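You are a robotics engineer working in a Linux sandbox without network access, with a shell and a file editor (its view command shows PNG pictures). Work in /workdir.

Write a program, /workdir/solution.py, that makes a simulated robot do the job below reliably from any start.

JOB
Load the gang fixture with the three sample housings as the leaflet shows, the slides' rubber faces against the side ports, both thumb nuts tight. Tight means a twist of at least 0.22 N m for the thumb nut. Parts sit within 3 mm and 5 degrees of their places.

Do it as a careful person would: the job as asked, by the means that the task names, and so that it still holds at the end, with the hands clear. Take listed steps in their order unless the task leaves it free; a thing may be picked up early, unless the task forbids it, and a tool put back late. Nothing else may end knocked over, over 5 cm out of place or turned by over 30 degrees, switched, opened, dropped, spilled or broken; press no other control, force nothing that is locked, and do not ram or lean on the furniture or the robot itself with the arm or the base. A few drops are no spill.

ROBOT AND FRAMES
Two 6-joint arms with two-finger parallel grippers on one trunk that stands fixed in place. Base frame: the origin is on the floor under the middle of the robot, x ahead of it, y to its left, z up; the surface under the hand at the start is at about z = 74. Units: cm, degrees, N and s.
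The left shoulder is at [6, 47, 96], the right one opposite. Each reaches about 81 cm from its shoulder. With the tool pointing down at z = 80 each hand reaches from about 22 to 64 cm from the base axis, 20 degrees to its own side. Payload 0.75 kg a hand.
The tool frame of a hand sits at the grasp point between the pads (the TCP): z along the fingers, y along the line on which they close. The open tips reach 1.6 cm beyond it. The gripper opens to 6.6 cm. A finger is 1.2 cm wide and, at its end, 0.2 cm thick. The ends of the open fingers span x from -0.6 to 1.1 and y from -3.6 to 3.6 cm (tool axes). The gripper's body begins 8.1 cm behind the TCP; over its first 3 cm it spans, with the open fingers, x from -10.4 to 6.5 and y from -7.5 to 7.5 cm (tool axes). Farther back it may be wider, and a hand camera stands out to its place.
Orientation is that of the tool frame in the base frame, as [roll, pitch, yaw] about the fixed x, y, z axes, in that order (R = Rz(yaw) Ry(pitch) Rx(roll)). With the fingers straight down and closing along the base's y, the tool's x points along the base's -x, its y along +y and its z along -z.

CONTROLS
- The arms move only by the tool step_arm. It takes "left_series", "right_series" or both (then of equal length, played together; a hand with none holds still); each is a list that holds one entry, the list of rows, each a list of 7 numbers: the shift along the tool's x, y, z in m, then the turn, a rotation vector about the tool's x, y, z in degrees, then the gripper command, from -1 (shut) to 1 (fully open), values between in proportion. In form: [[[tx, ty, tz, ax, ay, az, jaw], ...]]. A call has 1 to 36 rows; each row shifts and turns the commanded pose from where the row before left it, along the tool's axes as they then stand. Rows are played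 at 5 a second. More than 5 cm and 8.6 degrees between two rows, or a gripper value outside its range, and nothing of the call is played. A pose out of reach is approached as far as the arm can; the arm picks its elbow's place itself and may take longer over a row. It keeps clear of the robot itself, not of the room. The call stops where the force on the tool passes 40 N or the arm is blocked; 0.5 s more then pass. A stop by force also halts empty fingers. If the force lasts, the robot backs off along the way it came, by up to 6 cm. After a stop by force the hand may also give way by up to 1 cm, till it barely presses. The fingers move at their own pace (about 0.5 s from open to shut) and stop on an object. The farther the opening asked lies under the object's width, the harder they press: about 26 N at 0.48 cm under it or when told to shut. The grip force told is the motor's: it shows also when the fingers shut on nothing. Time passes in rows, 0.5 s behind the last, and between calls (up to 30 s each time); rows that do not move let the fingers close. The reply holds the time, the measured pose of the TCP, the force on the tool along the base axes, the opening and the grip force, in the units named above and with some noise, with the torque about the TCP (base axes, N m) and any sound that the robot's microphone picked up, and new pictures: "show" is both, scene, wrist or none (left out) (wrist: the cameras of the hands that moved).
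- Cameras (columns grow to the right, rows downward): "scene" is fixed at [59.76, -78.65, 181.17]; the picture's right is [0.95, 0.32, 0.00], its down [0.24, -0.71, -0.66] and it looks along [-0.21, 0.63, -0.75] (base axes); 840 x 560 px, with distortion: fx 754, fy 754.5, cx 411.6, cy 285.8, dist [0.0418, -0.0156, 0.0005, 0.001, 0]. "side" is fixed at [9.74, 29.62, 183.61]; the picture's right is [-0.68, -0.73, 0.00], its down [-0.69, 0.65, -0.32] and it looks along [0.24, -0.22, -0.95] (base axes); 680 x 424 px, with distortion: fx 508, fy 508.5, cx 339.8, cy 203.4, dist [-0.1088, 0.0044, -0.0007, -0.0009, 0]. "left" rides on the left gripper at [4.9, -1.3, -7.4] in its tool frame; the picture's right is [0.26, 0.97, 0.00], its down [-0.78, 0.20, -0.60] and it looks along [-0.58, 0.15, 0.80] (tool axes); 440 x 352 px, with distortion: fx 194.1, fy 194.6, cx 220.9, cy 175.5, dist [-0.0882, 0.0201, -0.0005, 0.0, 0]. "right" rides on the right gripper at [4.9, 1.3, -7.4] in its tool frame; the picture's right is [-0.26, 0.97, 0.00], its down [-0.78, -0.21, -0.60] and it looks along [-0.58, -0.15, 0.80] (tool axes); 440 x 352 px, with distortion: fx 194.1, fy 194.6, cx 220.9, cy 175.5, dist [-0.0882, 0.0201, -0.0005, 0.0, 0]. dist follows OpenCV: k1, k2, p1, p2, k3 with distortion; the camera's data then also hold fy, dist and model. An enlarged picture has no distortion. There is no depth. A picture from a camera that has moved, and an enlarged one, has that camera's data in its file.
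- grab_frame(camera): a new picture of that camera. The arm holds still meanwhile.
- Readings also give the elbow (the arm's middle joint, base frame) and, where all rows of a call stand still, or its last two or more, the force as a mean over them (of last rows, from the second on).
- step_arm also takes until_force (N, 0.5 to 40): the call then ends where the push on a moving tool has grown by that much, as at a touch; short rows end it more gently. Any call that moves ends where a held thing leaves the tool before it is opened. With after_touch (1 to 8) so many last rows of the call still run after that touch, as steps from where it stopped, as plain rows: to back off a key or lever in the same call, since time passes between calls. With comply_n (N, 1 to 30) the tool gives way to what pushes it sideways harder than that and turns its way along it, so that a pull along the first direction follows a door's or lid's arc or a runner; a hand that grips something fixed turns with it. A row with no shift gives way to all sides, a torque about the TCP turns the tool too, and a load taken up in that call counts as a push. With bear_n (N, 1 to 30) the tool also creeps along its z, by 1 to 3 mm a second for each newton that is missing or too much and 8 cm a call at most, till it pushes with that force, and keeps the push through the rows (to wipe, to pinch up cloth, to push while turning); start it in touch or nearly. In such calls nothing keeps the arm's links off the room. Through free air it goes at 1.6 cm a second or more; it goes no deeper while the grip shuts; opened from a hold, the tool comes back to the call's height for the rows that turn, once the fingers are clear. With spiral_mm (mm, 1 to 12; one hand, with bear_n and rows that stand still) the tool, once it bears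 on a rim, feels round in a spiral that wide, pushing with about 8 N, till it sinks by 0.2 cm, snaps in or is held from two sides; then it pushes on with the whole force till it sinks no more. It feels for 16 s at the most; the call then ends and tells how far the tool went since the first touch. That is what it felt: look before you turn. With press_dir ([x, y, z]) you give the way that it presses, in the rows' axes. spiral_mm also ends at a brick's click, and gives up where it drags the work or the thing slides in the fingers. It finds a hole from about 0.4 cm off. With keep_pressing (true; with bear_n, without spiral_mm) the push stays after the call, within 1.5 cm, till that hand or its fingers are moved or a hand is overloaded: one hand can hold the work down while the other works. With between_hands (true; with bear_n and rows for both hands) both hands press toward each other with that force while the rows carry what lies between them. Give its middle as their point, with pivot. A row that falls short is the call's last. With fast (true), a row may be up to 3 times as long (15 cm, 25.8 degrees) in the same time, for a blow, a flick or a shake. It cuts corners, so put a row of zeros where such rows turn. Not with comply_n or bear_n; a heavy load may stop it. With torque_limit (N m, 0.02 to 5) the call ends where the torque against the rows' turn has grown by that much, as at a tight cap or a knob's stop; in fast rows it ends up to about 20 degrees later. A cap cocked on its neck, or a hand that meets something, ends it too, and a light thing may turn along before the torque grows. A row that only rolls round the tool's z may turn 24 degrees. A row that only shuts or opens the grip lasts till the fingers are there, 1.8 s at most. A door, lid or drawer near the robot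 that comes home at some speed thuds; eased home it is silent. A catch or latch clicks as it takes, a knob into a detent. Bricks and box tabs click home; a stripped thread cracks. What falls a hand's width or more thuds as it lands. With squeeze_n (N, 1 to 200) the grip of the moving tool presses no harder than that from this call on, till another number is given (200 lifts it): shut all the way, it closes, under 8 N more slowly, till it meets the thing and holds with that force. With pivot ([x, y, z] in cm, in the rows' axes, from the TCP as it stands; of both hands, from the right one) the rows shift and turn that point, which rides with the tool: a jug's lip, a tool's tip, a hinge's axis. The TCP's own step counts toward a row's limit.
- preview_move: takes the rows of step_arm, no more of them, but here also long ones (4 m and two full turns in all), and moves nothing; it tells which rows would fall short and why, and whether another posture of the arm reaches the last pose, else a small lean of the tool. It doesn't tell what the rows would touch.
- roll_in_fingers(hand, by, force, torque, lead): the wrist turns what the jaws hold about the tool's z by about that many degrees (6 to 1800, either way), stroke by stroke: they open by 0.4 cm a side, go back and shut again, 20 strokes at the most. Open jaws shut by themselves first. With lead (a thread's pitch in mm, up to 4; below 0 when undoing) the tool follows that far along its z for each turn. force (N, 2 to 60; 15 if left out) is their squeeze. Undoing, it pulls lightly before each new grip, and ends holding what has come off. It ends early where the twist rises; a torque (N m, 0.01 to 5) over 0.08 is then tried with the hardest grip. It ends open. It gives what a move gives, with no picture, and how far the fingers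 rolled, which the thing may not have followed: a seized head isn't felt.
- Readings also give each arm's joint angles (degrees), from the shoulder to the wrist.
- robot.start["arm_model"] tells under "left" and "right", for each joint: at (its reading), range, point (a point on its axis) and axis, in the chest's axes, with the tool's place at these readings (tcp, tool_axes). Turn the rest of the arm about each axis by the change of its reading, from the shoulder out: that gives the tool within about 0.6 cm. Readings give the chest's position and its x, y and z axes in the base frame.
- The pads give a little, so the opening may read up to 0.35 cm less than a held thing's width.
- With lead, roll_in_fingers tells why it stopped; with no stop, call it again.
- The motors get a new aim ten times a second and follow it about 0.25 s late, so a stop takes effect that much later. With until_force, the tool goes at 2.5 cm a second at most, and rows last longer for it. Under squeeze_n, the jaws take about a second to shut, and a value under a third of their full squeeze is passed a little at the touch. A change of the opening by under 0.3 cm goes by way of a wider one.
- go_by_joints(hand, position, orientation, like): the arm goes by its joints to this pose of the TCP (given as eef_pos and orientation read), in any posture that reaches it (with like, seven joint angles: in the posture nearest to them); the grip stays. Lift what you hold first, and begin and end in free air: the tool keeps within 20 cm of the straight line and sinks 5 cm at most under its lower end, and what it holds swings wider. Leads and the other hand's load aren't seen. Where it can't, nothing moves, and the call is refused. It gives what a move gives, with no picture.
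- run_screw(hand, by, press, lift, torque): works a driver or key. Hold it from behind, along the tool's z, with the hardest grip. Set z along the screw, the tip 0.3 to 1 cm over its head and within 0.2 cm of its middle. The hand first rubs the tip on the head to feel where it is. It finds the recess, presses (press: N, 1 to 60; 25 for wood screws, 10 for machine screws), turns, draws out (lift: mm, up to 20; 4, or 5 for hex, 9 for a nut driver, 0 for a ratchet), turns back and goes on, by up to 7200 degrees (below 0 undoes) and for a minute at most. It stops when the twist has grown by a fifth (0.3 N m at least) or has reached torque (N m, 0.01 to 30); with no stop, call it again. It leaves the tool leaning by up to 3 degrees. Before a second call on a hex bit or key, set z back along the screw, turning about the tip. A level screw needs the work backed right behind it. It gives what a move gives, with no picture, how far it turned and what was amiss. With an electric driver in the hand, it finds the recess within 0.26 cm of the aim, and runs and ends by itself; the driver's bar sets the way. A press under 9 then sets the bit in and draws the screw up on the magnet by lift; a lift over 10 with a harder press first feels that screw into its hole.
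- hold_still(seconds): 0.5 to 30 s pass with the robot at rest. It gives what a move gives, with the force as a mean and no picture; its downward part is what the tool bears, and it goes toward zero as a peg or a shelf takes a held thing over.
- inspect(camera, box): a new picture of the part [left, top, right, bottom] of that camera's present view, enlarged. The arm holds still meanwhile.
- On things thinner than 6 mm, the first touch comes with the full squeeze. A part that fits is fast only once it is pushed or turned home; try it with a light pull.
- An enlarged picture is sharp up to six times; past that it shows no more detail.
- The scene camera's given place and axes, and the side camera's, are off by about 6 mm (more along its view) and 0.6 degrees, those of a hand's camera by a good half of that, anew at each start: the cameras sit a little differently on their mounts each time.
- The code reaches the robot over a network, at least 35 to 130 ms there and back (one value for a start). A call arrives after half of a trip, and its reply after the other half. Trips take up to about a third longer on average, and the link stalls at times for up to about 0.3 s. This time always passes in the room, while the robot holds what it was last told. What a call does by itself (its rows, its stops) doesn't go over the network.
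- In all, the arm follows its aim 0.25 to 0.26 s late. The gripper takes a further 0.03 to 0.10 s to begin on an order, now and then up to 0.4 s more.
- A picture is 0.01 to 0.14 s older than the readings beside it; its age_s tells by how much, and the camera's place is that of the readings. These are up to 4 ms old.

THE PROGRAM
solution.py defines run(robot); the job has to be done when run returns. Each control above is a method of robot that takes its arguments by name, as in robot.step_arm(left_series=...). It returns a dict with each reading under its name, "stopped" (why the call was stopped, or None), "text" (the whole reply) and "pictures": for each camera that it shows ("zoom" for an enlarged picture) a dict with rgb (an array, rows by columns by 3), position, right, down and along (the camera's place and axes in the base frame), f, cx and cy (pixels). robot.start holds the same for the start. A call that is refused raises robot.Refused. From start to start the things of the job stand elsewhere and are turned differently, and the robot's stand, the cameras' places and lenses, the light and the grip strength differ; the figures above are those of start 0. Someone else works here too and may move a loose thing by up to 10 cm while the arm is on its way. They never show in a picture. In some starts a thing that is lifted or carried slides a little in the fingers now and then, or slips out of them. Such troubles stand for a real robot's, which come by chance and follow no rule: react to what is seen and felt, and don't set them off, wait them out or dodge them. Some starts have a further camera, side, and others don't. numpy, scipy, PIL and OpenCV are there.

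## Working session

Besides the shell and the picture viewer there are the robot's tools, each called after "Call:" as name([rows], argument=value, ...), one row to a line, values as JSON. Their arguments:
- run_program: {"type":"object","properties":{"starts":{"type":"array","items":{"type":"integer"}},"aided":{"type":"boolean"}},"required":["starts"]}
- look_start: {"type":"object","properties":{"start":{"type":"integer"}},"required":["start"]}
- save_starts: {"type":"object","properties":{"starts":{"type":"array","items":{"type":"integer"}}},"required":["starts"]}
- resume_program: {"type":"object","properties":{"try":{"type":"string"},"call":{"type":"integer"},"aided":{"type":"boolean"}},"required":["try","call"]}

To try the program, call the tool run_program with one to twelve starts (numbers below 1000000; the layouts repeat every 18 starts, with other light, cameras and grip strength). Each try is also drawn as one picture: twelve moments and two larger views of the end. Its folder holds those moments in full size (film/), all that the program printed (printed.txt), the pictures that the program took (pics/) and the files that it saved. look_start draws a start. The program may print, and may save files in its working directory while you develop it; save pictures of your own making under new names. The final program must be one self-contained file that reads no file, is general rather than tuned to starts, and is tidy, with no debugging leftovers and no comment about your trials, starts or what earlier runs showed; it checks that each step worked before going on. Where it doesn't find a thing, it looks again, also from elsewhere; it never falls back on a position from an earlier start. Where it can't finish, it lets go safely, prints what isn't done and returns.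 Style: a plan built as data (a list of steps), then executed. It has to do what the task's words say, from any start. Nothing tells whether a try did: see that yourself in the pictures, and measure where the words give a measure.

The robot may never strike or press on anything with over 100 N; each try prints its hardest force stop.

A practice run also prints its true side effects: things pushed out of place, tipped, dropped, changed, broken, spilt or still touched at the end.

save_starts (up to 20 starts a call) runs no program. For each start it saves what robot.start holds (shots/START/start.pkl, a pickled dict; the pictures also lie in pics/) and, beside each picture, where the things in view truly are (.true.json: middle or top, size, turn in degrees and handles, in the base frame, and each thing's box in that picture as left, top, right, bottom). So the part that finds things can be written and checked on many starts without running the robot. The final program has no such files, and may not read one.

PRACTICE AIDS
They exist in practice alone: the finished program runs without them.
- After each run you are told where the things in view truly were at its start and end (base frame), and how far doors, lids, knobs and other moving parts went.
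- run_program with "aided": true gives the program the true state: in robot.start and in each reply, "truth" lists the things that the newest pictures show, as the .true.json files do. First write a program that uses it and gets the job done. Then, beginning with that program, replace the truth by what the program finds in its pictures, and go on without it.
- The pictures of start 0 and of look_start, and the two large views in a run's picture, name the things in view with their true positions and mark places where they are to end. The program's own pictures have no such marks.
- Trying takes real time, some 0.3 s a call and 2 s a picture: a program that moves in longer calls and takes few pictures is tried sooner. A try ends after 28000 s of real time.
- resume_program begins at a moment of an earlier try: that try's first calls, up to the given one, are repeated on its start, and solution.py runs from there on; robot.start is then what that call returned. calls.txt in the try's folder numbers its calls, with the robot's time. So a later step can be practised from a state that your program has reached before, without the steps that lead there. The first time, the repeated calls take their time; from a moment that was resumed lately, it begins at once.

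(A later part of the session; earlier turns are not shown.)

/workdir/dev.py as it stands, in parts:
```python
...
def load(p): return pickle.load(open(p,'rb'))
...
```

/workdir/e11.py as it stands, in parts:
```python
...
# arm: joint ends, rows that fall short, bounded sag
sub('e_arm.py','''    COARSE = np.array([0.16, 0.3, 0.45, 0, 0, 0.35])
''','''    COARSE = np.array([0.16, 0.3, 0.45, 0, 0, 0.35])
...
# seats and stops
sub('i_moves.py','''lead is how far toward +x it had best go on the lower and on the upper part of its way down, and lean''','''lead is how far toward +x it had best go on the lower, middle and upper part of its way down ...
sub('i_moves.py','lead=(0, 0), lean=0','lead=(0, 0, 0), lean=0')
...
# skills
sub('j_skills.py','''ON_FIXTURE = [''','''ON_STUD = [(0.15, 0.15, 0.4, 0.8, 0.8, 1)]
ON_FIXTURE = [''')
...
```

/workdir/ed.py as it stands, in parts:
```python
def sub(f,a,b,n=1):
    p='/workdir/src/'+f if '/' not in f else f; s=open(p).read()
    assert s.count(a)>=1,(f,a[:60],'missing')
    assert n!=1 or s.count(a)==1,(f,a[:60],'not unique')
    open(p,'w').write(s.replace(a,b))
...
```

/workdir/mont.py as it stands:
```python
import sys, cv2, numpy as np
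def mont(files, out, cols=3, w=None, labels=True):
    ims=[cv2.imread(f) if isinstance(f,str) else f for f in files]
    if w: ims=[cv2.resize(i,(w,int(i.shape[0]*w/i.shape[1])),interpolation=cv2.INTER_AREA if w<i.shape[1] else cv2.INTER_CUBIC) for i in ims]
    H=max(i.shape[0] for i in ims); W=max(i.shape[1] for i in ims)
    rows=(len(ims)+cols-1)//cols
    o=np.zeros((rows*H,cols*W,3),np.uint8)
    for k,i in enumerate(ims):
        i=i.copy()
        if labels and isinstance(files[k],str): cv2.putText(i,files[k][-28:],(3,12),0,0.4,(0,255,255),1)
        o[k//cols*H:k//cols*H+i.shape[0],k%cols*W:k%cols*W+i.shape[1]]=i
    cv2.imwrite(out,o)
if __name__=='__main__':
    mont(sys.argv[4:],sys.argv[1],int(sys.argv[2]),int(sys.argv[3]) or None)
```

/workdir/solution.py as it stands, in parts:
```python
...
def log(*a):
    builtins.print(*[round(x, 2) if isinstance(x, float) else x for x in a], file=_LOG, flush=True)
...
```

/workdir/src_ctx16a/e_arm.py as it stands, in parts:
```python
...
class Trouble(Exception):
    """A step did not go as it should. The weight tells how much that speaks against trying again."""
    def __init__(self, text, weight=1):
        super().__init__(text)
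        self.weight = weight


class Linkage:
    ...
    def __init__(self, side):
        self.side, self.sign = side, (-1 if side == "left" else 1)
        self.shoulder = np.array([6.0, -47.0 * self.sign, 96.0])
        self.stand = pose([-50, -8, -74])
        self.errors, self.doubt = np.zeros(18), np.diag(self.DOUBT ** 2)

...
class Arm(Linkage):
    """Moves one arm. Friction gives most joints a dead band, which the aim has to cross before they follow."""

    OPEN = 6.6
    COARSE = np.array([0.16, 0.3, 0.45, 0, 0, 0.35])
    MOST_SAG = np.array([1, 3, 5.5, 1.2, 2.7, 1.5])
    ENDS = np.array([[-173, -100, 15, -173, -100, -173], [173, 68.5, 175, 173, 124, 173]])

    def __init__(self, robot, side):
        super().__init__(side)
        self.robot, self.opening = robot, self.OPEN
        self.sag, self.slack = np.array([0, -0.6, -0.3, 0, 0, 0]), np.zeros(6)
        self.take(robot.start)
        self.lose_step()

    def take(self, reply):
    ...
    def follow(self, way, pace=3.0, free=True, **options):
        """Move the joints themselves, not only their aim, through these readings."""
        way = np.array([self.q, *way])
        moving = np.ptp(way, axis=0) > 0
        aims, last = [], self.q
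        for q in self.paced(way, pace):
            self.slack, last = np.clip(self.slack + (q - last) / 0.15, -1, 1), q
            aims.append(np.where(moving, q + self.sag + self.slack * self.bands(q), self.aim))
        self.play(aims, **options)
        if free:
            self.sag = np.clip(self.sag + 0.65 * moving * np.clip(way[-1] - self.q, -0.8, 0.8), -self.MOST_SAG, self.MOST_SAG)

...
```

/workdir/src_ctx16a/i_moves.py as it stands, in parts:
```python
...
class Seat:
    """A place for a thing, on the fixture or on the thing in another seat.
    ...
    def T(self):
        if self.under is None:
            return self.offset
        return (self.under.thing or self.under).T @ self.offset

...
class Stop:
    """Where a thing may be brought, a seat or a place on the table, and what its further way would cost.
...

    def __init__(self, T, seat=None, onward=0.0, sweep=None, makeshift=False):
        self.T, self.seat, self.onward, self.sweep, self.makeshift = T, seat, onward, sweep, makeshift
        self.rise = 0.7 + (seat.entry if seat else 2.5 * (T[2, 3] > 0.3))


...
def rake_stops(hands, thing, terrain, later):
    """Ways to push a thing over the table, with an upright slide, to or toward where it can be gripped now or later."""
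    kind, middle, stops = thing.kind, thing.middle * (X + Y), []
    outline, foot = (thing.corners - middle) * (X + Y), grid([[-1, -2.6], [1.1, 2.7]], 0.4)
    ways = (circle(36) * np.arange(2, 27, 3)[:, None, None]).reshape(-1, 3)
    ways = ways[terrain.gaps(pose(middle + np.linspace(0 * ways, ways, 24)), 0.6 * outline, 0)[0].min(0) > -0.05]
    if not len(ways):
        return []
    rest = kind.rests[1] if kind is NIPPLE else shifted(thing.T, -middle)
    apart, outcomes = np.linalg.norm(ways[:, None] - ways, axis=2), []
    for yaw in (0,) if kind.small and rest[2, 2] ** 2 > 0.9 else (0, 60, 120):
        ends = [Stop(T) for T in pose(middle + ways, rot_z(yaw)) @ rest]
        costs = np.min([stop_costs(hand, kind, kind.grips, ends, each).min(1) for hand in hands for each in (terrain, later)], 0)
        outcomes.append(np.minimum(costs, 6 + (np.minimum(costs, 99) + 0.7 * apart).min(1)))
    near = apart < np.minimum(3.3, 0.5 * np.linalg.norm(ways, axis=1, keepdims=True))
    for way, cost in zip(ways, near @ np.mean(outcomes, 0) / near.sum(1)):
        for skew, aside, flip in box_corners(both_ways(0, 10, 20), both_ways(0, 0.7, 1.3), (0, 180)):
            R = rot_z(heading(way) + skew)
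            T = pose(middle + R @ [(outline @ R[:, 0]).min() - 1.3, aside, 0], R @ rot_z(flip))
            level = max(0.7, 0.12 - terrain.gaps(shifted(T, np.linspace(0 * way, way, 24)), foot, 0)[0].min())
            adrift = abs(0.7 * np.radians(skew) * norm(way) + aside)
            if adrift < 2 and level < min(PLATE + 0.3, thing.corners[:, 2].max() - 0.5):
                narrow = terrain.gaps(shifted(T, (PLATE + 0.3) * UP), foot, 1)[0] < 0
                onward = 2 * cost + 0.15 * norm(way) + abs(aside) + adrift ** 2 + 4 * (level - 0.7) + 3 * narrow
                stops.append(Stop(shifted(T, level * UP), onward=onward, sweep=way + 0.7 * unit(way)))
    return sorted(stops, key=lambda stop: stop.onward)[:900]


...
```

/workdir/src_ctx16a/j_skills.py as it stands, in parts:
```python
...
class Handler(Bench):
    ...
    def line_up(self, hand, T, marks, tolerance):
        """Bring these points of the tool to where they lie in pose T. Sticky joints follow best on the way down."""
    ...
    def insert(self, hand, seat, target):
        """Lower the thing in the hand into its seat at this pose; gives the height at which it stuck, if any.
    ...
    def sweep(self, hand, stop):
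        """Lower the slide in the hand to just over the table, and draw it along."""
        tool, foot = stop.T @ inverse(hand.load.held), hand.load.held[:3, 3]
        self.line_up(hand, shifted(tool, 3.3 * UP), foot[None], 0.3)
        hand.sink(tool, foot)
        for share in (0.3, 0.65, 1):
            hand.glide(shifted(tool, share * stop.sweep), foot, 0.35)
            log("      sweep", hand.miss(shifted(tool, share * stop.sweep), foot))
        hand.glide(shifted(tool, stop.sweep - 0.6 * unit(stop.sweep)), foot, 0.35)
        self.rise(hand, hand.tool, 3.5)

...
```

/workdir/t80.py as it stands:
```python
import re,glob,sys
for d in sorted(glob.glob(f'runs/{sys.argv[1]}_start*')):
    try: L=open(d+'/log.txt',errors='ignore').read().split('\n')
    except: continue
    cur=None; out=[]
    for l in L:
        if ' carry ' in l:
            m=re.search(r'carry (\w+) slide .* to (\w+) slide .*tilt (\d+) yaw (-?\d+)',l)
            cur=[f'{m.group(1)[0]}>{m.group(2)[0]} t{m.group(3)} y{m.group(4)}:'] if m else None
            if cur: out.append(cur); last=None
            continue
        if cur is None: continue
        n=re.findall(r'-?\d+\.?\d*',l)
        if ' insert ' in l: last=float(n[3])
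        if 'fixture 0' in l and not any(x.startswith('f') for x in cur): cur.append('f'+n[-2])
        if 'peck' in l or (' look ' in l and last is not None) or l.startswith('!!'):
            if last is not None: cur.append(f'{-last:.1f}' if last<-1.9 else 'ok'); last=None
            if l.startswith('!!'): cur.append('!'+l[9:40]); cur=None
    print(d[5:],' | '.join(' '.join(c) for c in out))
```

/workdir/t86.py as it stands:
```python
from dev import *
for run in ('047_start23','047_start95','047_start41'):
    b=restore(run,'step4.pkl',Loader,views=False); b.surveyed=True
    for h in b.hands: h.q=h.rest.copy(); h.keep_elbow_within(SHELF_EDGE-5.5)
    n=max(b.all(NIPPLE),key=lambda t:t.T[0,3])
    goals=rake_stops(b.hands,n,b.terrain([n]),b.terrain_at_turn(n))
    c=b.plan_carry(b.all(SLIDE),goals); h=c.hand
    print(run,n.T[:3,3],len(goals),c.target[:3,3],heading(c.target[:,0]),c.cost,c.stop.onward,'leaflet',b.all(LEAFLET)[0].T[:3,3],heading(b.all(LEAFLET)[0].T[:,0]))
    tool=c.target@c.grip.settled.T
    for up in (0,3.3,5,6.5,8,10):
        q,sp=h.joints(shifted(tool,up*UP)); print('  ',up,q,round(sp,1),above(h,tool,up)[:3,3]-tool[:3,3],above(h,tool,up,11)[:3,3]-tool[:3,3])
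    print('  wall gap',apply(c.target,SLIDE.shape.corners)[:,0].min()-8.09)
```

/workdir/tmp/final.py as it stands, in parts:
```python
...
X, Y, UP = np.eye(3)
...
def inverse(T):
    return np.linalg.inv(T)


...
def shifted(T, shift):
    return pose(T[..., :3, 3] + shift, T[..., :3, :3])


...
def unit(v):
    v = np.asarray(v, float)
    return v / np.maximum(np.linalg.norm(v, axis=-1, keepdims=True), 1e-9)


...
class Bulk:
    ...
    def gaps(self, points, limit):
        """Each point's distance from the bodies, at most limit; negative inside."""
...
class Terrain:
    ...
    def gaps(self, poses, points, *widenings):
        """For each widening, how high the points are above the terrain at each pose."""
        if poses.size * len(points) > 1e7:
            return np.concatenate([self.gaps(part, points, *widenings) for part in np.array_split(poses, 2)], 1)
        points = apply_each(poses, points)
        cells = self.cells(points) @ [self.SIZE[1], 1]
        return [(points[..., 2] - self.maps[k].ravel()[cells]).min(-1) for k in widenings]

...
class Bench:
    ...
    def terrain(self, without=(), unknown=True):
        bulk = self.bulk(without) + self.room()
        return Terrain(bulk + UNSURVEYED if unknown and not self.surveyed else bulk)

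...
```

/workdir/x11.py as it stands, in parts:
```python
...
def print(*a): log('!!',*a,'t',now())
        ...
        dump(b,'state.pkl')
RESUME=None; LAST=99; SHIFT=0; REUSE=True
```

```bash
cd /workdir && tail -22 runs/047_start23/calls.txt | cut -c1-260; python3 - <<'E'
from dev import *
S=[]
for p in glob.glob('runs/04[57]_start*/step*.pkl'):
    d=load(p)
    for k,h in d['hands'].items(): S.append(h['sag'])
S=np.array(S); print(len(S)); print(np.percentile(S,[0,1,5,25,50,75,95,99,100],axis=0))
E
```

```text
167 386.3 s step_arm
168 387.8 s step_arm
169 389.0 s step_arm
170 389.2 s grab_frame
171 390.2 s step_arm
172 391.6 s step_arm
173 392.7 s step_arm
174 393.9 s step_arm
175 395.0 s step_arm
176 396.0 s step_arm
177 399.8 s go_by_joints
178 400.9 s step_arm
179 401.0 s grab_frame
180 402.0 s step_arm
181 403.1 s step_arm
182 405.9 s go_by_joints
183 407.4 s step_arm
184 407.6 s grab_frame
185 408.6 s step_arm
186 409.9 s step_arm
187 410.9 s step_arm
188 412.1 s step_arm
916
[[-0.46 -2.3  -4.59 -0.95 -1.05 -1.38]
 [-0.33 -2.12 -2.23 -0.44 -0.77 -0.86]
 [-0.25 -1.81 -1.43 -0.27 -0.57 -0.53]
 [-0.09 -1.39 -0.73 -0.1  -0.22 -0.19]
 [-0.01 -1.12 -0.5  -0.01 -0.02 -0.  ]
 [ 0.05 -0.82 -0.26  0.08  0.14  0.17]
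 [ 0.21 -0.27  0.18  0.24  0.46  0.49]
 [ 0.32  0.16  0.53  0.41  0.9   0.81]
 [ 0.41  0.83  0.91  0.66  2.28  1.09]]
```

```bash
cd /workdir && sed -n '/STEP 19/,/STEP 22/p' runs/047_start93/log.txt | grep -v "candidate\|judge\|guesses" | cut -c1-130 | head -90; echo; sed -n '/STEP 11/,/STEP 12/p' runs/047_start58/log.txt | grep  "carry\|!!\|peck\|TRUTH\|put off" | cut -c1-170 | head -40; python3 t80.py '047'
```

```text
STEP 19 load right nut t 791.1 cpu 55.89 MB 203
   carry left nut [-18.98  22.37   0.  ] to None [-19.   -2.5   0. ] sweep None tilt 10 yaw 90 w 3.28 cost 14.07 t 791.1
      ends 0.1 0.85 0.6
      look 84 nut 0 [-0.09 -0.02 -0.24  0.02  0.    0.  ] 0.8 198 3.95
      line up [-0.08 -0.   -0.1 ]
      width 3.28 3.28 [-0.   -0.03 -0.04]
      look 85 nut 0 [ 0.05 -0.02  0.03 -0.03 -0.01  0.01] 0.82 200 0.33
      short 0.38 1.6
      line up [-0.03 -0.07  0.08]
      set down [-0.02 -0.07  0.03]
      look 86 nut 0 [ 0.07 -0.01 -0.04 -0.   -0.01 -0.  ] 0.79 195 0.19
      TRUTH nut centre [-19.   -2.5   0.9] believed [-18.93  -2.51   0.86] foot 0.0 yaw 36.0 tilt 0
   carry right nut [-18.93  -2.51  -0.04] to right nut [ -1.03 -15.5   14.48] sweep None tilt 5 yaw 90 w 3.28 cost 5.97 t 756.1
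      look 87 nut 0 [-0.02  0.06 -0.04 -0.   -0.   -0.  ] 0.7 173 0.13
      look 87 nut 1 [-0.01  0.07 -0.05  0.04 -0.05 -0.  ] 0.73 181 0.09
      line up [0.15 0.04 0.04]
      width 3.26 3.28 [0.1  0.07 0.09]
      look 88 nut 0 [ 0.02 -0.03  0.07  0.02  0.01 -0.02] 0.79 199 0.42
      look 89 fixture 0 [ 0.01 -0.07  0.1   0.05  0.02 -0.03] 0.91 186 1.28
      short 0.4 -0.7
      short 0.42 -0.8
      line up [-0.03  0.02  0.12]
      insert 0.9 [-0.11 -0.04  0.07] [11.9, 6.5, 4.6]
      stroke 163.5 0.45 [ -0.97 -15.6   16.25] 0.13 3.21 None
      thread 0.6 [-0.15 -0.05  0.34] 3.1
      line up [ 0.09 -0.    0.81]
      line up [-0.09  0.08  0.65]
      line up [0.15 0.07 0.28]
      line up [0.14 0.06 0.16]
      stroke 329.3 1.37 [ -1.05 -15.67  15.86] 0.13 3.2 None
      line up [0.08 0.12 0.  ]
      stroke 329.2 2.28 [ -1.07 -15.71  16.04] 0.1 3.22 None
      line up [0.1  0.11 0.69]
      line up [0.   0.04 0.11]
      stroke 329.2 3.2 [ -1.04 -15.66  16.13] 0.09 3.22 None
      line up [0.13 0.08 0.05]
      stroke 329.3 4.11 [ -1.08 -15.71  16.1 ] 0.1 3.18 None
      line up [ 0.05  0.09 -0.03]
      stroke 329.7 5.03 [ -1.06 -15.65  16.16] 0.1 3.18 None
      TRUTH nut centre [ -1.  -15.5  14.8] believed [ -1.03 -15.5   15.38] foot 13.9 yaw 0.0 tilt 0
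STEP 20 load left nut t 960.0 cpu 58.57 MB 203
   carry left nut [-14.37  40.2    0.  ] to left nut [-1.03 15.5  14.48] sweep None tilt 0 yaw 90 w 3.28 cost 1.32 t 823.8
      ends 0.1 0.77 0.43
      look 90 nut 0 [-0.06  0.   -0.32 -0.01  0.04 -0.  ] 0.77 206 7.0
      line up [ 0.01 -0.05 -0.08]
      width 3.31 3.28 [ 0.08 -0.16 -0.  ]
      look 91 nut 0 [-0.02  0.02  0.01  0.02  0.04  0.01] 0.77 189 0.15
      look 92 fixture 0 [ 0.19  0.03  0.   -0.15 -0.09 -0.15] 0.76 223 2.74
      line up [0.07 0.01 0.13]
      insert 0.9 [-0.01 -0.02  0.04] [12.9, -8.0, 3.9]
      stroke 210.7 0.59 [-0.79 15.58 16.47] 0.07 3.31 None
      thread 0.6 [ 0.05 -0.02  0.13] -4.6
      line up [-0.03  0.03  0.04]
      stroke 330.0 1.5 [-0.86 15.59 16.13] 0.11 3.3 None
      line up [ 0.1  -0.14  0.39]
      line up [ 0.12 -0.1   1.2 ]
      line up [ 0.18 -0.05  0.75]
      short 0.17 0.8
      line up [-0.02  0.03  0.27]
      line up [ 0.05 -0.07  0.72]
      line up [ 0.12 -0.06  0.18]
      stroke 52.8 1.65 [-0.78 15.83 15.39] -0.09 3.08 STOP
      TRUTH nut centre [-1.  15.5 15.2] believed [-1.03 15.5  15.38] foot 14.3 yaw 59.0 tilt 0
      TRUTH nut centre [ -1.  -15.5  14.8] believed [-1.03 15.5  15.38] foot 13.9 yaw 0.0 tilt 0
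!! load: the left nut binds t 1038.4
STEP 21 tighten left nut t 1044.1 cpu 59.34 MB 203
      line up [ 0.07 -0.14  0.41]
      short 0.22 1.5
      line up [ 0.17 -0.06  0.12]
      stroke 110.3 1.95 [-0.7  15.55 16.07] 0.08 3.21 None
      stroke 329.6 2.87 [-0.76 15.55 16.2 ] 0.09 3.29 None
      short 0.19 0.1
      short 0.51 -2.6
      line up [ 0.08 -0.09  0.14]
      stroke 330.2 3.79 [-0.89 15.6  16.14] 0.12 3.27 None
      line up [ 0.27 -0.14  0.96]
      line up [ 0.02 -0.04  0.45]
      line up [ 0.09 -0.08  0.68]
      line up [ 0.15 -0.11  0.93]
      line up [ 0.13 -0.04  0.02]
      stroke 330.1 4.7 [-1.04 15.66 16.04] 0.12 3.29 None
      line up [ 0.18 -0.09  1.45]
      line up [-0.03 -0.05 -0.05]
      stroke 330.2 5.62 [-0.89 15.61 16.07] 0.13 3.28 None
      stroke 329.4 6.54 [-0.91 15.61 16.16] 0.22 3.31 None
      line up [ 0.15 -0.07  0.69]
      short 0.22 0.7
      short 0.58 -2.1
      line up [-0.11  0.07 -0.  ]
      stroke 80.9 6.76 [-0.91 15.49 15.96] -0.26 3.3 STOP

   carry right slide [  1.4  -23.23   0.55] to right slide [ 6.65 -9.    2.2 ] sweep None tilt 36 yaw 0 w 1.2 cost 4.8 t 484.8
      TRUTH slide centre [ 5.7 -9.5 19.8] believed [  5.71 -10.03  19.8 ] foot 14.4 yaw -90.0 tilt 1
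      TRUTH slide centre [6.6 0.  7.5] believed [  5.71 -10.03  19.8 ] foot 2.2 yaw -90.0 tilt 0
      TRUTH slide centre [6.6 9.  7.5] believed [  5.71 -10.03  19.8 ] foot 2.2 yaw -90.0 tilt 0
!! load: the slide has slid in the fingers t 546.7
   carry right slide [  5.84 -10.49  14.52] to right slide [ 6.65 -9.    2.2 ] sweep None tilt 41 yaw 0 w 1.2 cost 3.11 t 549.2
      peck 0.7 1.7
      peck 1.4 -1.7
      peck 2.1 3.4
      peck 2.8 -3.4
      TRUTH slide centre [ 6.3 -9.5 19.5] believed [ 6.54 -8.96 20.12] foot 14.0 yaw -88.0 tilt 4
      TRUTH slide centre [6.6 0.  7.5] believed [ 6.54 -8.96 20.12] foot 2.2 yaw -90.0 tilt 0
      TRUTH slide centre [6.6 9.  7.5] believed [ 6.54 -8.96 20.12] foot 2.2 yaw -90.0 tilt 0
!! load: the right slide does not go in t 779.4
   carry right slide [ 6.53 -8.94 14.82] to None [-14.5 -38.5   0. ] sweep None tilt 41 yaw 0 w 1.2 cost 16.17 t 781.4
      TRUTH slide centre [-15.  -38.4   5.3] believed [-15.   -38.53   5.26] foot 0.0 yaw 1.0 tilt 0
   carry right slide [-14.99 -38.53  -0.04] to right slide [ 6.65 -9.    2.2 ] sweep None tilt 36 yaw 0 w 1.2 cost 4.2 t 797.1
      put off 0.11 0.46
      TRUTH slide centre [ 6.6 -9.   7.5] believed [ 6.65 -9.    7.5 ] foot 2.2 yaw -90.0 tilt 0
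047_start22 l>m t48 y0: f37 ok | l>l t8 y90: f359 ok | r>r t36 y0: !the slide has slid in the finge | r>r t42 y0: f183 3.9 3.9 3.8 3.9 ok
047_start23 
047_start41 l>m t48 y99: f27 ok | l>l t23 y90: f138 ok | r>r t42 y90: f0 ok
047_start58 l>m t48 y0: f35 ok | l>l t8 y90: f417 ok | r>r t36 y0: !the slide has slid in the finge | r>r t41 y0: f155 3.6 3.9 3.7 4.0 3.5 4.0 2.3 2.3 2.3 2.7 2.5 !the right slide does not go in  | r>r t36 y0: f269 ok
047_start84 r>m t42 y0: f236 ok | l>l t0 y0: f311 ok | r>r t23 y90: f183 ok
047_start87 l>m t42 y0: f37 ok | l>l t8 y90: f390 ok | r>r t48 y0: f114 ok
047_start89 r>m t42 y0: f255 3.9 ok | l>l t8 y90: f383 ok | r>r t23 y90: f108 ok | r>r t23 y180: f83 ok
047_start90 l>m t30 y0: f88 ok | l>l t42 y0: f23 ok | r>r t48 y0: f157 ok
047_start91 l>m t53 y70: f0 4.0 ok | l>l t42 y90: f0 ok | r>r t42 y99: f0 ok
047_start93 l>m t53 y74: f0 2.4 ok | l>l t36 y90: f37 8.7 !the slide has slid in the finge | l>l t42 y90: f0 ok | r>r t45 y90: f0 ok
047_start94 l>m t48 y0: f36 ok | l>l t8 y90: f373 ok | r>r t36 y90: f25 ok
047_start95 l>m t42 y90: f32 3.8 ok | l>l t23 y90: f197 ok | r>r t42 y99: f0 3.9 3.9 !the slide has slid in the finge | r>r t49 y98: f0 3.1 3.1 2.5 2.5 2.5 !the slide has slid in the finge | r>r t42 y90: f3 3.9 4.0 ok
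```

```bash
cd /workdir && python3 - <<'E'
from ed import *
sub('e_arm.py','''    MOST_SAG = np.array([1, 3, 5.5, 1.2, 2.7, 1.5])
    ENDS = np.array([[-173, -100, 15, -173, -100, -173], [173, 68.5, 175, 173, 124, 173]])
''','''    SAGS = np.array([[-0.6, -2.6, -2.6, -0.7, -1.2, -1.3], [0.6, 0.8, 1.0, 0.7, 1.3, 1.3]])
    ENDS = np.array([[-173, -100, 18.5, -173, -100, -173], [173, 68.5, 175, 173, 124, 173]])
''')
sub('e_arm.py','-self.MOST_SAG, self.MOST_SAG)','*self.SAGS)')
sub('i_moves.py','''    def __init__(self, T, seat=None, onward=0.0, sweep=None, makeshift=False):
        self.T, self.seat, self.onward, self.sweep, self.makeshift = T, seat, onward, sweep, makeshift
        self.rise = 0.7 + (seat.entry if seat else 2.5 * (T[2, 3] > 0.3))
''','''    def __init__(self, T, seat=None, onward=0.0, sweep=None, makeshift=False, entry=2.5):
        self.T, self.seat, self.onward, self.sweep, self.makeshift = T, seat, onward, sweep, makeshift
        self.rise = 0.7 + (seat.entry if seat else entry * (T[2, 3] > 0.3))
''')
sub('i_moves.py','''                stops.append(Stop(shifted(T, level * UP), onward=onward, sweep=way + 0.7 * unit(way)))
''','''                entry = np.clip(-terrain.gaps(T, foot, 2)[0] - level, 2.9, 6.0)
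                stops.append(Stop(shifted(T, level * UP), onward=onward, sweep=way + 0.7 * unit(way), entry=entry))
''')
sub('j_skills.py','''        """Lower the slide in the hand to just over the table, and draw it along."""
        tool, foot = stop.T @ inverse(hand.load.held), hand.load.held[:3, 3]
        self.line_up(hand, shifted(tool, 3.3 * UP), foot[None], 0.3)
''','''        """Lower the slide in the hand, past all that stands near, to just over the table, and draw it along."""
        tool, foot = stop.T @ inverse(hand.load.held), hand.load.held[:3, 3]
        if self.insert(hand, Seat("rake", None, stop.T[:3, 3], stop.rise - 0.7), stop.T):
            raise Trouble("the slide has met something")
''')
E
sed -i 's/^RESUME=None; LAST=99/RESUME=None; LAST=6/' x11.py && python3 final.py && ./build.sh xlog.py x11.py && sed -i 's/^RESUME=None; LAST=6/RESUME=None; LAST=99/' x11.py && python3 t86.py | grep -v "^   "
```

```text
unused __str__ 668
2368 lines
047_start23 [11.8  -7.81  0.16] 900 [10.98 -5.56  1.52] -70.00000000000003 37.611489645447705 28.80978149833616 leaflet [20.03  2.01  0.04] -14.31429014973433
  wall gap 0.6298594631606527
047_start95 [11.88 -8.16  0.  ] 900 [11.07 -5.91  1.59] -70.00000000000003 39.43028362483696 30.709479310466524 leaflet [20.14  1.98  0.1 ] -14.183927343013927
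  wall gap 0.7138845822835798
047_start41 [11.81 -7.9   0.  ] 900 [11.   -5.65  1.52] -70.00000000000003 38.327635153496104 29.5703265906877 leaflet [20.06  1.99  0.07] -14.450708047704916
  wall gap 0.6422002227845276
```

Call:
run_program(starts=[23,95,41,59,5,77], aided=true)

```text
start 23: the program ran to its end; ended at 193 s after 114 calls; force stops 0; side effects: none; picture: runs/048_start23/film.png
truly, at the start (base frame, cm): sample housing middle [54.5, 30.7, 79.2], turned 174.0 degrees; blanking slide middle [51.1, -18.6, 79.9], turned -85.0 degrees; sealing sleeve middle [54.0, -38.7, 74.9], turned 85.0 degrees; test nipple middle [43.6, -29.1, 75.8], turned 99.0 degrees; sample housing middle [58.2, 39.6, 79.2], turned 173.0 degrees; blanking slide middle [55.9, -18.2, 79.9], turned -85.0 degrees; sealing sleeve middle [40.2, -20.5, 74.9], turned -146.0 degrees; test nipple middle [34.8, -16.6, 75.8], turned -20.0 degrees; sample housing middle [47.8, 50.1, 79.2], turned -162.0 degrees; blanking slide middle [60.7, -17.9, 79.9], turned -85.0 degrees; sealing sleeve middle [34.1, -34.9, 74.9], turned -90.0 degrees; test nipple middle [63.9, -1.9, 75.8], turned -106.0 degrees; clamp bar middle [33.3, 7.3, 74.6], turned -82.0 degrees; thumb nut middle [37.5, 28.2, 74.9], turned -5.0 degrees; thumb nut middle [36.0, 38.2, 74.9], turned 147.0 degrees; slide holder middle [56.0, -18.2, 75.5], turned -85.0 degrees
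truly, at the end (base frame, cm): sample housing middle [54.5, 30.7, 79.2], turned 174.0 degrees; blanking slide middle [40.5, 18.5, 79.3], turned -120.0 degrees; sealing sleeve middle [54.0, -38.7, 74.9], turned 85.0 degrees; test nipple middle [43.6, -29.1, 75.8], turned 99.0 degrees; sample housing middle [58.2, 39.6, 79.2], turned 173.0 degrees; blanking slide middle [55.9, -18.2, 79.9], turned -86.0 degrees; sealing sleeve middle [40.2, -20.5, 74.9], turned -146.0 degrees; test nipple middle [34.8, -16.6, 75.8], turned -20.0 degrees; sample housing middle [47.8, 50.1, 79.2], turned -162.0 degrees; blanking slide middle [60.7, -17.9, 79.9], turned -86.0 degrees; sealing sleeve middle [34.1, -34.9, 74.9], turned -90.0 degrees; test nipple middle [66.0, -12.1, 75.1], turned -160.0 degrees; clamp bar middle [33.3, 7.3, 74.6], turned -82.0 degrees; thumb nut middle [37.5, 28.2, 74.9], turned -5.0 degrees; thumb nut middle [36.0, 38.2, 74.9], turned 147.0 degrees; slide holder middle [56.0, -18.2, 75.5], turned -86.0 degrees
DONE

start 95: the program ran to its end; ended at 112 s after 67 calls; force stops 0; side effects: none; picture: runs/048_start95/film.png
truly, at the start (base frame, cm): sample housing middle [54.5, 30.7, 79.2], turned 174.0 degrees; blanking slide middle [51.1, -18.6, 79.9], turned -85.0 degrees; sealing sleeve middle [54.0, -38.7, 74.9], turned 85.0 degrees; test nipple middle [43.6, -29.1, 75.8], turned 99.0 degrees; sample housing middle [58.2, 39.6, 79.2], turned 173.0 degrees; blanking slide middle [55.9, -18.2, 79.9], turned -85.0 degrees; sealing sleeve middle [40.2, -20.5, 74.9], turned -146.0 degrees; test nipple middle [34.8, -16.6, 75.8], turned -20.0 degrees; sample housing middle [47.8, 50.1, 79.2], turned -162.0 degrees;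 blanking slide middle [60.7, -17.9, 79.9], turned -85.0 degrees; sealing sleeve middle [34.1, -34.9, 74.9], turned -90.0 degrees; test nipple middle [63.9, -1.9, 75.8], turned -106.0 degrees; clamp bar middle [33.3, 7.3, 74.6], turned -82.0 degrees; thumb nut middle [37.5, 28.2, 74.9], turned -5.0 degrees; thumb nut middle [36.0, 38.2, 74.9], turned 147.0 degrees; slide holder middle [56.0, -18.2, 75.5], turned -85.0 degrees
truly, at the end (base frame, cm): sample housing middle [54.5, 30.7, 79.2], turned 174.0 degrees; blanking slide middle [40.6, 15.5, 79.3], turned -106.0 degrees; sealing sleeve middle [54.0, -38.7, 74.9], turned 85.0 degrees; test nipple middle [43.6, -29.1, 75.8], turned 99.0 degrees; sample housing middle [58.2, 39.6, 79.2], turned 173.0 degrees; blanking slide middle [55.9, -18.2, 79.9], turned -85.0 degrees; sealing sleeve middle [40.2, -20.5, 74.9], turned -146.0 degrees; test nipple middle [34.8, -16.6, 75.8], turned -20.0 degrees; sample housing middle [47.8, 50.1, 79.2], turned -162.0 degrees; blanking slide middle [60.7, -17.9, 79.9], turned -85.0 degrees; sealing sleeve middle [34.1, -34.9, 74.9], turned -90.0 degrees; test nipple middle [65.8, -11.8, 75.1], turned -160.0 degrees; clamp bar middle [33.3, 7.3, 74.6], turned -82.0 degrees; thumb nut middle [37.5, 28.2, 74.9], turned -5.0 degrees; thumb nut middle [36.0, 38.2, 74.9], turned 147.0 degrees; slide holder middle [56.0, -18.2, 75.5], turned -85.0 degrees
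DONE

start 41: the program ran to its end; ended at 92 s after 53 calls; force stops 0; side effects: none; picture: runs/048_start41/film.png
truly, at the start (base frame, cm): sample housing middle [54.5, 30.7, 79.2], turned 174.0 degrees; blanking slide middle [51.1, -18.6, 79.9], turned -85.0 degrees; sealing sleeve middle [54.0, -38.7, 74.9], turned 85.0 degrees; test nipple middle [43.6, -29.1, 75.8], turned 99.0 degrees; sample housing middle [58.2, 39.6, 79.2], turned 173.0 degrees; blanking slide middle [55.9, -18.2, 79.9], turned -85.0 degrees; sealing sleeve middle [40.2, -20.5, 74.9], turned -146.0 degrees; test nipple middle [34.8, -16.6, 75.8], turned -20.0 degrees; sample housing middle [47.8, 50.1, 79.2], turned -162.0 degrees; blanking slide middle [60.7, -17.9, 79.9], turned -85.0 degrees; sealing sleeve middle [34.1, -34.9, 74.9], turned -90.0 degrees; test nipple middle [63.9, -1.9, 75.8], turned -106.0 degrees; clamp bar middle [33.3, 7.3, 74.6], turned -82.0 degrees; thumb nut middle [37.5, 28.2, 74.9], turned -5.0 degrees; thumb nut middle [36.0, 38.2, 74.9], turned 147.0 degrees; slide holder middle [56.0, -18.2, 75.5], turned -85.0 degrees
truly, at the end (base frame, cm): sample housing middle [54.5, 30.7, 79.2], turned 174.0 degrees; blanking slide middle [51.1, -18.6, 79.9], turned -85.0 degrees; sealing sleeve middle [54.0, -38.7, 74.9], turned 85.0 degrees; test nipple middle [43.6, -29.1, 75.8], turned 99.0 degrees; sample housing middle [58.2, 39.6, 79.2], turned 173.0 degrees; blanking slide middle [40.6, 18.5, 79.3], turned -121.0 degrees; sealing sleeve middle [40.2, -20.5, 74.9], turned -146.0 degrees; test nipple middle [34.8, -16.6, 75.8], turned -20.0 degrees; sample housing middle [47.8, 50.1, 79.2], turned -162.0 degrees; blanking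 slide middle [60.7, -17.9, 79.9], turned -85.0 degrees; sealing sleeve middle [34.1, -34.9, 74.9], turned -90.0 degrees; test nipple middle [65.8, -12.0, 75.1], turned -161.0 degrees; clamp bar middle [33.3, 7.3, 74.6], turned -82.0 degrees; thumb nut middle [37.5, 28.2, 74.9], turned -5.0 degrees; thumb nut middle [36.0, 38.2, 74.9], turned 147.0 degrees; slide holder middle [56.0, -18.2, 75.5], turned -85.0 degrees
DONE

start 59: the program ran to its end; ended at 176 s after 89 calls; force stops 0; side effects: none; picture: runs/048_start59/film.png
truly, at the start (base frame, cm): sample housing middle [54.5, 30.7, 79.2], turned 174.0 degrees; blanking slide middle [51.1, -18.6, 79.9], turned -85.0 degrees; sealing sleeve middle [54.0, -38.7, 74.9], turned 85.0 degrees; test nipple middle [43.6, -29.1, 75.8], turned 99.0 degrees; sample housing middle [58.2, 39.6, 79.2], turned 173.0 degrees; blanking slide middle [55.9, -18.2, 79.9], turned -85.0 degrees; sealing sleeve middle [40.2, -20.5, 74.9], turned -146.0 degrees; test nipple middle [34.8, -16.6, 75.8], turned -20.0 degrees; sample housing middle [47.8, 50.1, 79.2], turned -162.0 degrees; blanking slide middle [60.7, -17.9, 79.9], turned -85.0 degrees; sealing sleeve middle [34.1, -34.9, 74.9], turned -90.0 degrees; test nipple middle [63.9, -1.9, 75.8], turned -106.0 degrees; clamp bar middle [33.3, 7.3, 74.6], turned -82.0 degrees; thumb nut middle [37.5, 28.2, 74.9], turned -5.0 degrees; thumb nut middle [36.0, 38.2, 74.9], turned 147.0 degrees; nipple holder middle [54.0, -27.0, 75.0], turned -90.0 degrees
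truly, at the end (base frame, cm): sample housing middle [54.5, 30.7, 79.2], turned 174.0 degrees; blanking slide middle [37.5, 14.1, 79.3], turned -30.0 degrees; sealing sleeve middle [54.0, -38.7, 74.9], turned 85.0 degrees; test nipple middle [43.6, -29.1, 75.8], turned 99.0 degrees; sample housing middle [58.2, 39.6, 79.2], turned 173.0 degrees; blanking slide middle [56.0, -18.5, 79.9], turned -83.0 degrees; sealing sleeve middle [40.2, -20.5, 74.9], turned -146.0 degrees; test nipple middle [34.8, -16.6, 75.8], turned -20.0 degrees; sample housing middle [47.8, 50.1, 79.2], turned -162.0 degrees; blanking slide middle [60.8, -17.9, 79.9], turned -83.0 degrees; sealing sleeve middle [34.1, -34.9, 74.9], turned -90.0 degrees; test nipple middle [63.6, -12.8, 75.1], turned 162.0 degrees; clamp bar middle [33.3, 7.3, 74.6], turned -82.0 degrees; thumb nut middle [37.5, 28.2, 74.9], turned -5.0 degrees; thumb nut middle [36.0, 38.2, 74.9], turned 147.0 degrees; slide holder middle [56.1, -18.5, 75.5], turned -83.0 degrees
DONE

start 5: the program ran to its end; ended at 107 s after 62 calls; force stops 0; side effects: none; picture: runs/048_start5/film.png
truly, at the start (base frame, cm): sample housing middle [54.5, 30.7, 79.2], turned 174.0 degrees; blanking slide middle [51.1, -18.6, 79.9], turned -85.0 degrees; sealing sleeve middle [54.1, -38.7, 74.9], turned 85.0 degrees; test nipple middle [43.6, -29.1, 75.8], turned 99.0 degrees; sample housing middle [58.2, 39.6, 79.2], turned 173.0 degrees; blanking slide middle [55.9, -18.2, 79.9], turned -85.0 degrees; sealing sleeve middle [40.2, -20.5, 74.9], turned -146.0 degrees; test nipple middle [34.8, -16.6, 75.8], turned -20.0 degrees; sample housing middle [47.8, 50.1, 79.2], turned -162.0 degrees; blanking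 slide middle [60.7, -17.8, 79.9], turned -85.0 degrees; sealing sleeve middle [34.1, -34.9, 74.9], turned -89.0 degrees; test nipple middle [63.9, -1.9, 75.8], turned -106.0 degrees; clamp bar middle [33.3, 7.3, 74.6], turned -82.0 degrees; thumb nut middle [37.5, 28.2, 74.9], turned -5.0 degrees; thumb nut middle [36.0, 38.2, 74.9], turned 147.0 degrees; nipple holder middle [54.0, -27.0, 75.0], turned -90.0 degrees
truly, at the end (base frame, cm): sample housing middle [54.5, 30.7, 79.2], turned 174.0 degrees; blanking slide middle [51.1, -18.6, 79.9], turned -85.0 degrees; sealing sleeve middle [54.1, -38.7, 74.9], turned 85.0 degrees; test nipple middle [43.6, -29.1, 75.8], turned 99.0 degrees; sample housing middle [58.2, 39.6, 79.2], turned 173.0 degrees; blanking slide middle [40.2, 18.6, 79.3], turned -120.0 degrees; sealing sleeve middle [40.2, -20.5, 74.9], turned -146.0 degrees; test nipple middle [34.8, -16.6, 75.8], turned -20.0 degrees; sample housing middle [47.8, 50.1, 79.2], turned -162.0 degrees; blanking slide middle [60.7, -17.8, 79.9], turned -85.0 degrees; sealing sleeve middle [34.1, -34.9, 74.9], turned -89.0 degrees; test nipple middle [65.9, -11.6, 75.1], turned -159.0 degrees; clamp bar middle [33.3, 7.3, 74.6], turned -82.0 degrees; thumb nut middle [37.5, 28.2, 74.9], turned -5.0 degrees; thumb nut middle [36.0, 38.2, 74.9], turned 147.0 degrees; slide holder middle [56.0, -18.2, 75.5], turned -85.0 degrees
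DONE

start 77: the program ran to its end; ended at 255 s after 117 calls; force stops 0; side effects: none; picture: runs/048_start77/film.png
truly, at the start (base frame, cm): sample housing middle [54.5, 30.7, 79.2], turned 174.0 degrees; blanking slide middle [51.1, -18.6, 79.9], turned -85.0 degrees; sealing sleeve middle [54.0, -38.7, 74.9], turned 85.0 degrees; test nipple middle [43.6, -29.1, 75.8], turned 99.0 degrees; sample housing middle [58.2, 39.6, 79.2], turned 173.0 degrees; blanking slide middle [55.9, -18.2, 79.9], turned -85.0 degrees; sealing sleeve middle [40.2, -20.5, 74.9], turned -146.0 degrees; test nipple middle [34.8, -16.6, 75.8], turned -20.0 degrees; sample housing middle [47.8, 50.1, 79.2], turned -162.0 degrees; blanking slide middle [60.7, -17.9, 79.9], turned -85.0 degrees; sealing sleeve middle [34.1, -34.9, 74.9], turned -90.0 degrees; test nipple middle [63.9, -1.9, 75.8], turned -106.0 degrees; clamp bar middle [33.3, 7.3, 74.6], turned -82.0 degrees; thumb nut middle [37.5, 28.2, 74.9], turned -5.0 degrees; thumb nut middle [36.0, 38.2, 74.9], turned 147.0 degrees; slide holder middle [56.0, -18.2, 75.5], turned -85.0 degrees
truly, at the end (base frame, cm): sample housing middle [54.5, 30.7, 79.2], turned 174.0 degrees; blanking slide middle [39.2, 16.0, 79.3], turned -135.0 degrees; sealing sleeve middle [54.0, -38.7, 74.9], turned 85.0 degrees; test nipple middle [43.6, -29.1, 75.8], turned 99.0 degrees; sample housing middle [58.2, 39.6, 79.2], turned 173.0 degrees; blanking slide middle [55.9, -18.2, 79.9], turned -85.0 degrees; sealing sleeve middle [40.2, -20.5, 74.9], turned -146.0 degrees; test nipple middle [34.8, -16.6, 75.8], turned -20.0 degrees; sample housing middle [47.8, 50.1, 79.2], turned -162.0 degrees;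 blanking slide middle [60.7, -17.9, 79.9], turned -85.0 degrees; sealing sleeve middle [34.1, -34.9, 74.9], turned -90.0 degrees; test nipple middle [65.8, -12.1, 75.1], turned -160.0 degrees; clamp bar middle [33.3, 7.3, 74.6], turned -82.0 degrees; thumb nut middle [37.5, 28.2, 74.9], turned -5.0 degrees; thumb nut middle [36.0, 38.2, 74.9], turned 147.0 degrees; leaflet middle [81.4, 5.6, 87.3], turned -104.0 degrees
truly, parts that move: brown mailer left inner wall turns from 90 (shut) to 0 (open) degrees: 0 at the start, 0 to 0 on the way, 0 at the end
DONE
```

```bash
cd /workdir && grep -H "^!!\|hover higher\|astray\|carry\|sweep \[" runs/048_start*/log.txt | sed 's#runs/048_start##; s#/log.txt##' | cut -c1-170; sed -n '/STEP 4/,/STEP 5/p' runs/048_start23/log.txt | grep -v "candidate\|judge\|TRUTH slide\|guesses" | cut -c1-130 | head -60
```

```text
23:   carry right slide [ -0.81 -24.67   0.43] to None [10.98 -5.56  1.52] sweep [  2.03 -11.52   0.  ] tilt 48 yaw 180 w 1.2 cost 37.61 t 0.0
23:!! fetch: the slide has met something t 47.3
23:   carry right slide [ 9.74 -6.15 10.73] to None [-11.5  12.5   0. ] sweep None tilt 48 yaw 180 w 1.2 cost 13.37 t 49.5
23:   carry right slide [-11.79  12.46  -0.11] to None [11.15 -5.58  1.64] sweep [  2.03 -11.52   0.  ] tilt 48 yaw 180 w 1.2 cost 39.45 t 79.9
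23:      sweep [-0.12 -0.18 -0.07]
23:      sweep [ 0.03 -0.21 -0.26]
23:      sweep [ 0.11 -0.37 -0.27]
23:   carry right slide [10.3  -6.34 11.05] to None [-11.5  12.5   0. ] sweep None tilt 48 yaw 180 w 1.2 cost 13.37 t 159.3
41:   carry right slide [  3.92 -24.3    0.56] to None [11.   -5.65  1.52] sweep [  2.03 -11.52   0.  ] tilt 48 yaw 180 w 1.2 cost 38.33 t 0.0
41:      sweep [-0.06 -0.11 -0.19]
41:      sweep [ 0.    0.05 -0.21]
41:      sweep [-0.09 -0.25 -0.12]
41:   carry right slide [ 9.51 -6.26 10.33] to None [-11.5  12.5   0. ] sweep None tilt 48 yaw 180 w 1.2 cost 13.36 t 64.1
5:   carry right slide [  3.85 -24.41   0.59] to None [11.08 -5.62  1.52] sweep [  2.03 -11.52   0.  ] tilt 48 yaw 180 w 1.2 cost 40.15 t 0.0
5:      sweep [-0.04 -0.04 -0.34]
5:      sweep [-0.03 -0.08 -0.15]
5:      sweep [ 0.07 -0.15 -0.08]
5:   carry right slide [ 9.75 -6.27 10.94] to None [-11.5  12.5   0. ] sweep None tilt 48 yaw 180 w 1.2 cost 13.38 t 77.8
59:   carry right slide [ -0.76 -24.76   0.62] to None [11.87 -5.6   0.7 ] sweep [ -0.  -11.7   0. ] tilt 53 yaw 65 w 4.5 cost 40.45 t 0.0
59:!! fetch: the right arm was stopped: stopped in row 3 (right hand): the held thing left the tool; the commanded pose is now the measured one t 24.6
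59:!! a slide has left the fingers t 26.8
59:   carry right slide [ -0.45 -25.07   0.21] to None [12.24 -5.38  1.21] sweep [ -0.  -14.7   0. ] tilt 53 yaw 70 w 4.5 cost 40.67 t 65.7
59:      sweep [-0.14  0.01 -0.21]
59:      sweep [-0.1  -0.06 -0.19]
59:      sweep [ 0.33 -0.84 -0.25]
59:   carry right slide [11.77 -5.98  9.6 ] to None [-11.5  -7.    0. ] sweep None tilt 53 yaw 70 w 4.5 cost 16.36 t 130.7
59:!! fetch: the slide has slid in the fingers t 139.4
59:   carry right slide [-9.92 -7.47  3.54] to None [-14.5   8.    0. ] sweep None tilt 42 yaw 70 w 4.5 cost 14.68 t 142.4
77:   carry right slide [ -0.77 -24.64   0.46] to None [10.96 -5.76  1.52] sweep [  2.03 -11.52   0.  ] tilt 48 yaw 180 w 1.2 cost 38.67 t 136.9
77:      sweep [-0.13  0.03 -0.21]
77:      sweep [-0.02 -0.19 -0.13]
77:      sweep [ 0.12 -0.21 -0.15]
77:   carry right slide [ 9.89 -6.04 10.6 ] to None [-13.    9.5   0. ] sweep None tilt 48 yaw 180 w 1.2 cost 13.39 t 225.5
95:   carry right slide [ -0.99 -24.72   0.47] to None [11.07 -5.91  1.59] sweep [  2.03 -11.52   0.  ] tilt 48 yaw 180 w 1.2 cost 39.43 t 0.0
95:      sweep [ 0.02 -0.02 -0.07]
95:      sweep [-0.22 -0.14 -0.19]
95:      sweep [-0.03 -0.16 -0.19]
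95:   carry right slide [ 9.25 -6.66 10.16] to None [-11.5   9.5   0. ] sweep None tilt 48 yaw 180 w 1.2 cost 13.35 t 82.3
STEP 4 fetch sleeve nipple t 0.0 cpu 0.57 MB 102
   carry right slide [ -0.81 -24.67   0.43] to None [10.98 -5.56  1.52] sweep [  2.03 -11.52   0.  ] tilt 48 yaw 180 w 1.2 cost 37
      look 0 slide 0 [-0.1   0.22  0.1   0.    0.38  1.21] 0.83 235 4.13
      line up [-0.11 -0.11 -0.13]
      width 1.16 1.2 [-0.13 -0.15 -0.12]
      look 1 slide 0 [-0.05 -0.02  0.02  0.53  0.13  0.74] 0.8 179 9.36
      look 1 slide 1 [-0.03 -0.01  0.02  0.73  0.09  1.19] 0.78 177 1.35
      line up [-0.04  0.08  0.16]
      insert 0.9 [-0.03 -0.06 -5.63] [14.0, 13.1, -1.2]
      insert 0.9 [-0.27 -0.26 -6.3 ] [3.5, 4.1, -1.4]
      insert 1.3 [-0.32 -0.2  -6.13] [-3.3, -2.8, 3.2]
      insert 1.7 [-0.66 -0.28 -6.01] [9.9, 8.3, 9.3]
!! fetch: the slide has met something t 47.3
   carry right slide [ 9.74 -6.15 10.73] to None [-11.5  12.5   0. ] sweep None tilt 48 yaw 180 w 1.2 cost 13.37 t 49.5
      look 2 slide 0 [-0.09 -0.1   0.18 -0.36 -0.3   0.91] 0.66 155 5.36
      look 2 slide 1 [-0.13 -0.14  0.12 -1.81  0.45  1.2 ] 0.82 184 4.16
      line up [ 0.   -0.07  0.1 ]
      set down [-0.01 -0.24 -0.27]
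      set down [-0.07 -0.53 -0.22]
      set down [-0.1  -0.51 -0.22]
      look 3 slide 0 [-0.29 -0.04 -0.11  0.02  0.01 -0.75] 0.9 152 1.88
   search nipple 8
   found [ 0.    0.    1.   11.97 -7.83  0.  ]
      TRUTH nipple centre [11.9 -7.9  1.8] believed [11.97 -7.83  1.85] foot 0.0 yaw -106.0 tilt 0
      TRUTH nipple centre [-17.2 -22.6   1.8] believed [11.97 -7.83  1.85] foot 0.0 yaw -20.0 tilt 0
      TRUTH nipple centre [ -8.4 -35.1   1.8] believed [11.97 -7.83  1.85] foot 0.0 yaw 99.0 tilt 0
   carry right slide [-11.79  12.46  -0.11] to None [11.15 -5.58  1.64] sweep [  2.03 -11.52   0.  ] tilt 48 yaw 180 w 1.2 cost 39
      look 7 slide 0 [-0.02  0.04 -0.07 -0.    0.03 -0.02] 0.87 229 0.38
      line up [-0.26  0.04 -0.16]
      line up [0.13 0.13 0.52]
      short 0.86 -3.2
      short 0.42 1.7
      line up [-0.02  0.07 -0.14]
      width 1.15 1.2 [-0.04  0.02 -0.17]
      look 8 slide 0 [-0.04 -0.02  0.07  0.56  0.02  0.62] 0.87 186 7.82
      look 8 slide 1 [-0.11 -0.03  0.18  1.27 -2.45  1.38] 0.84 187 1.56
      line up [ 0.22 -0.04  0.24]
      line up [0.19 0.24 0.61]
      short 1.8 1.4
      line up [0.34 0.22 1.95]
      line up [0.45 0.18 1.86]
      line up [0.29 0.36 0.9 ]
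      trim [ 0.11 -0.12 -5.16]
      insert 0.9 [ 0.22 -0.03 -4.11] [14.7, 14.9, -2.4]
      trim [ 0.21 -0.02 -4.09]
      insert 0.9 [-0.08  0.22 -3.06] [15.1, 15.1, -3.1]
      trim [ 0.19  0.   -2.89]
      insert 0.9 [ 0.18  0.03 -1.93] [16.0, 16.4, -4.2]
      trim [ 0.13  0.06 -2.28]
      insert 0.9 [ 0.4   0.19 -0.13] [-1.4, -1.4, 0.2]
      trim [0.06 0.05 0.09]
      insert 0.9 [-0.43 -0.34  0.28] [5.9, 5.8, -0.1]
      sweep [-0.12 -0.18 -0.07]
      sweep [ 0.03 -0.21 -0.26]
      sweep [ 0.11 -0.37 -0.27]
   carry right slide [10.3  -6.34 11.05] to None [-11.5  12.5   0. ] sweep None tilt 48 yaw 180 w 1.2 cost 13.37 t 159.3
      look 9 slide 0 [ 0.04  0.16 -0.16 -0.1  -0.39  0.62] 0.84 181 3.95
      look 9 slide 1 [ 0.09  0.22 -0.38  0.71 -0.91  0.98] 0.81 172 1.55
      line up [0.14 0.2  0.41]
      set down [-0.04 -0.1  -0.07]
```

```bash
cd /workdir && rm -rf src_ctx16a && cp -r src src_ctx16 && python3 final.py && cp solution.py final_b.py && grep -c "log(" solution.py; python3 -c "import ast;ast.parse(open('solution.py').read())" && ls runs | sed 's/.*start//' | sort -n | uniq | tr '\n' ' '; ls shots | sort -n | tr '\n' ' '
```

```text
unused __str__ 668
2368 lines
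3
0 1 2 3 4 5 6 7 8 9 10 11 12 13 14 15 16 17 20 22 23 29 36 37 38 39 40 41 42 44 45 46 49 55 58 59 61 63 65 66 67 68 69 70 71 72 73 74 75 76 77 78 79 80 81 82 83 84 85 86 87 88 89 90 91 92 93 94 95 0 1 2 3 4 5 6 7 8 9 10 11 12 13 14 15 16 17 
```

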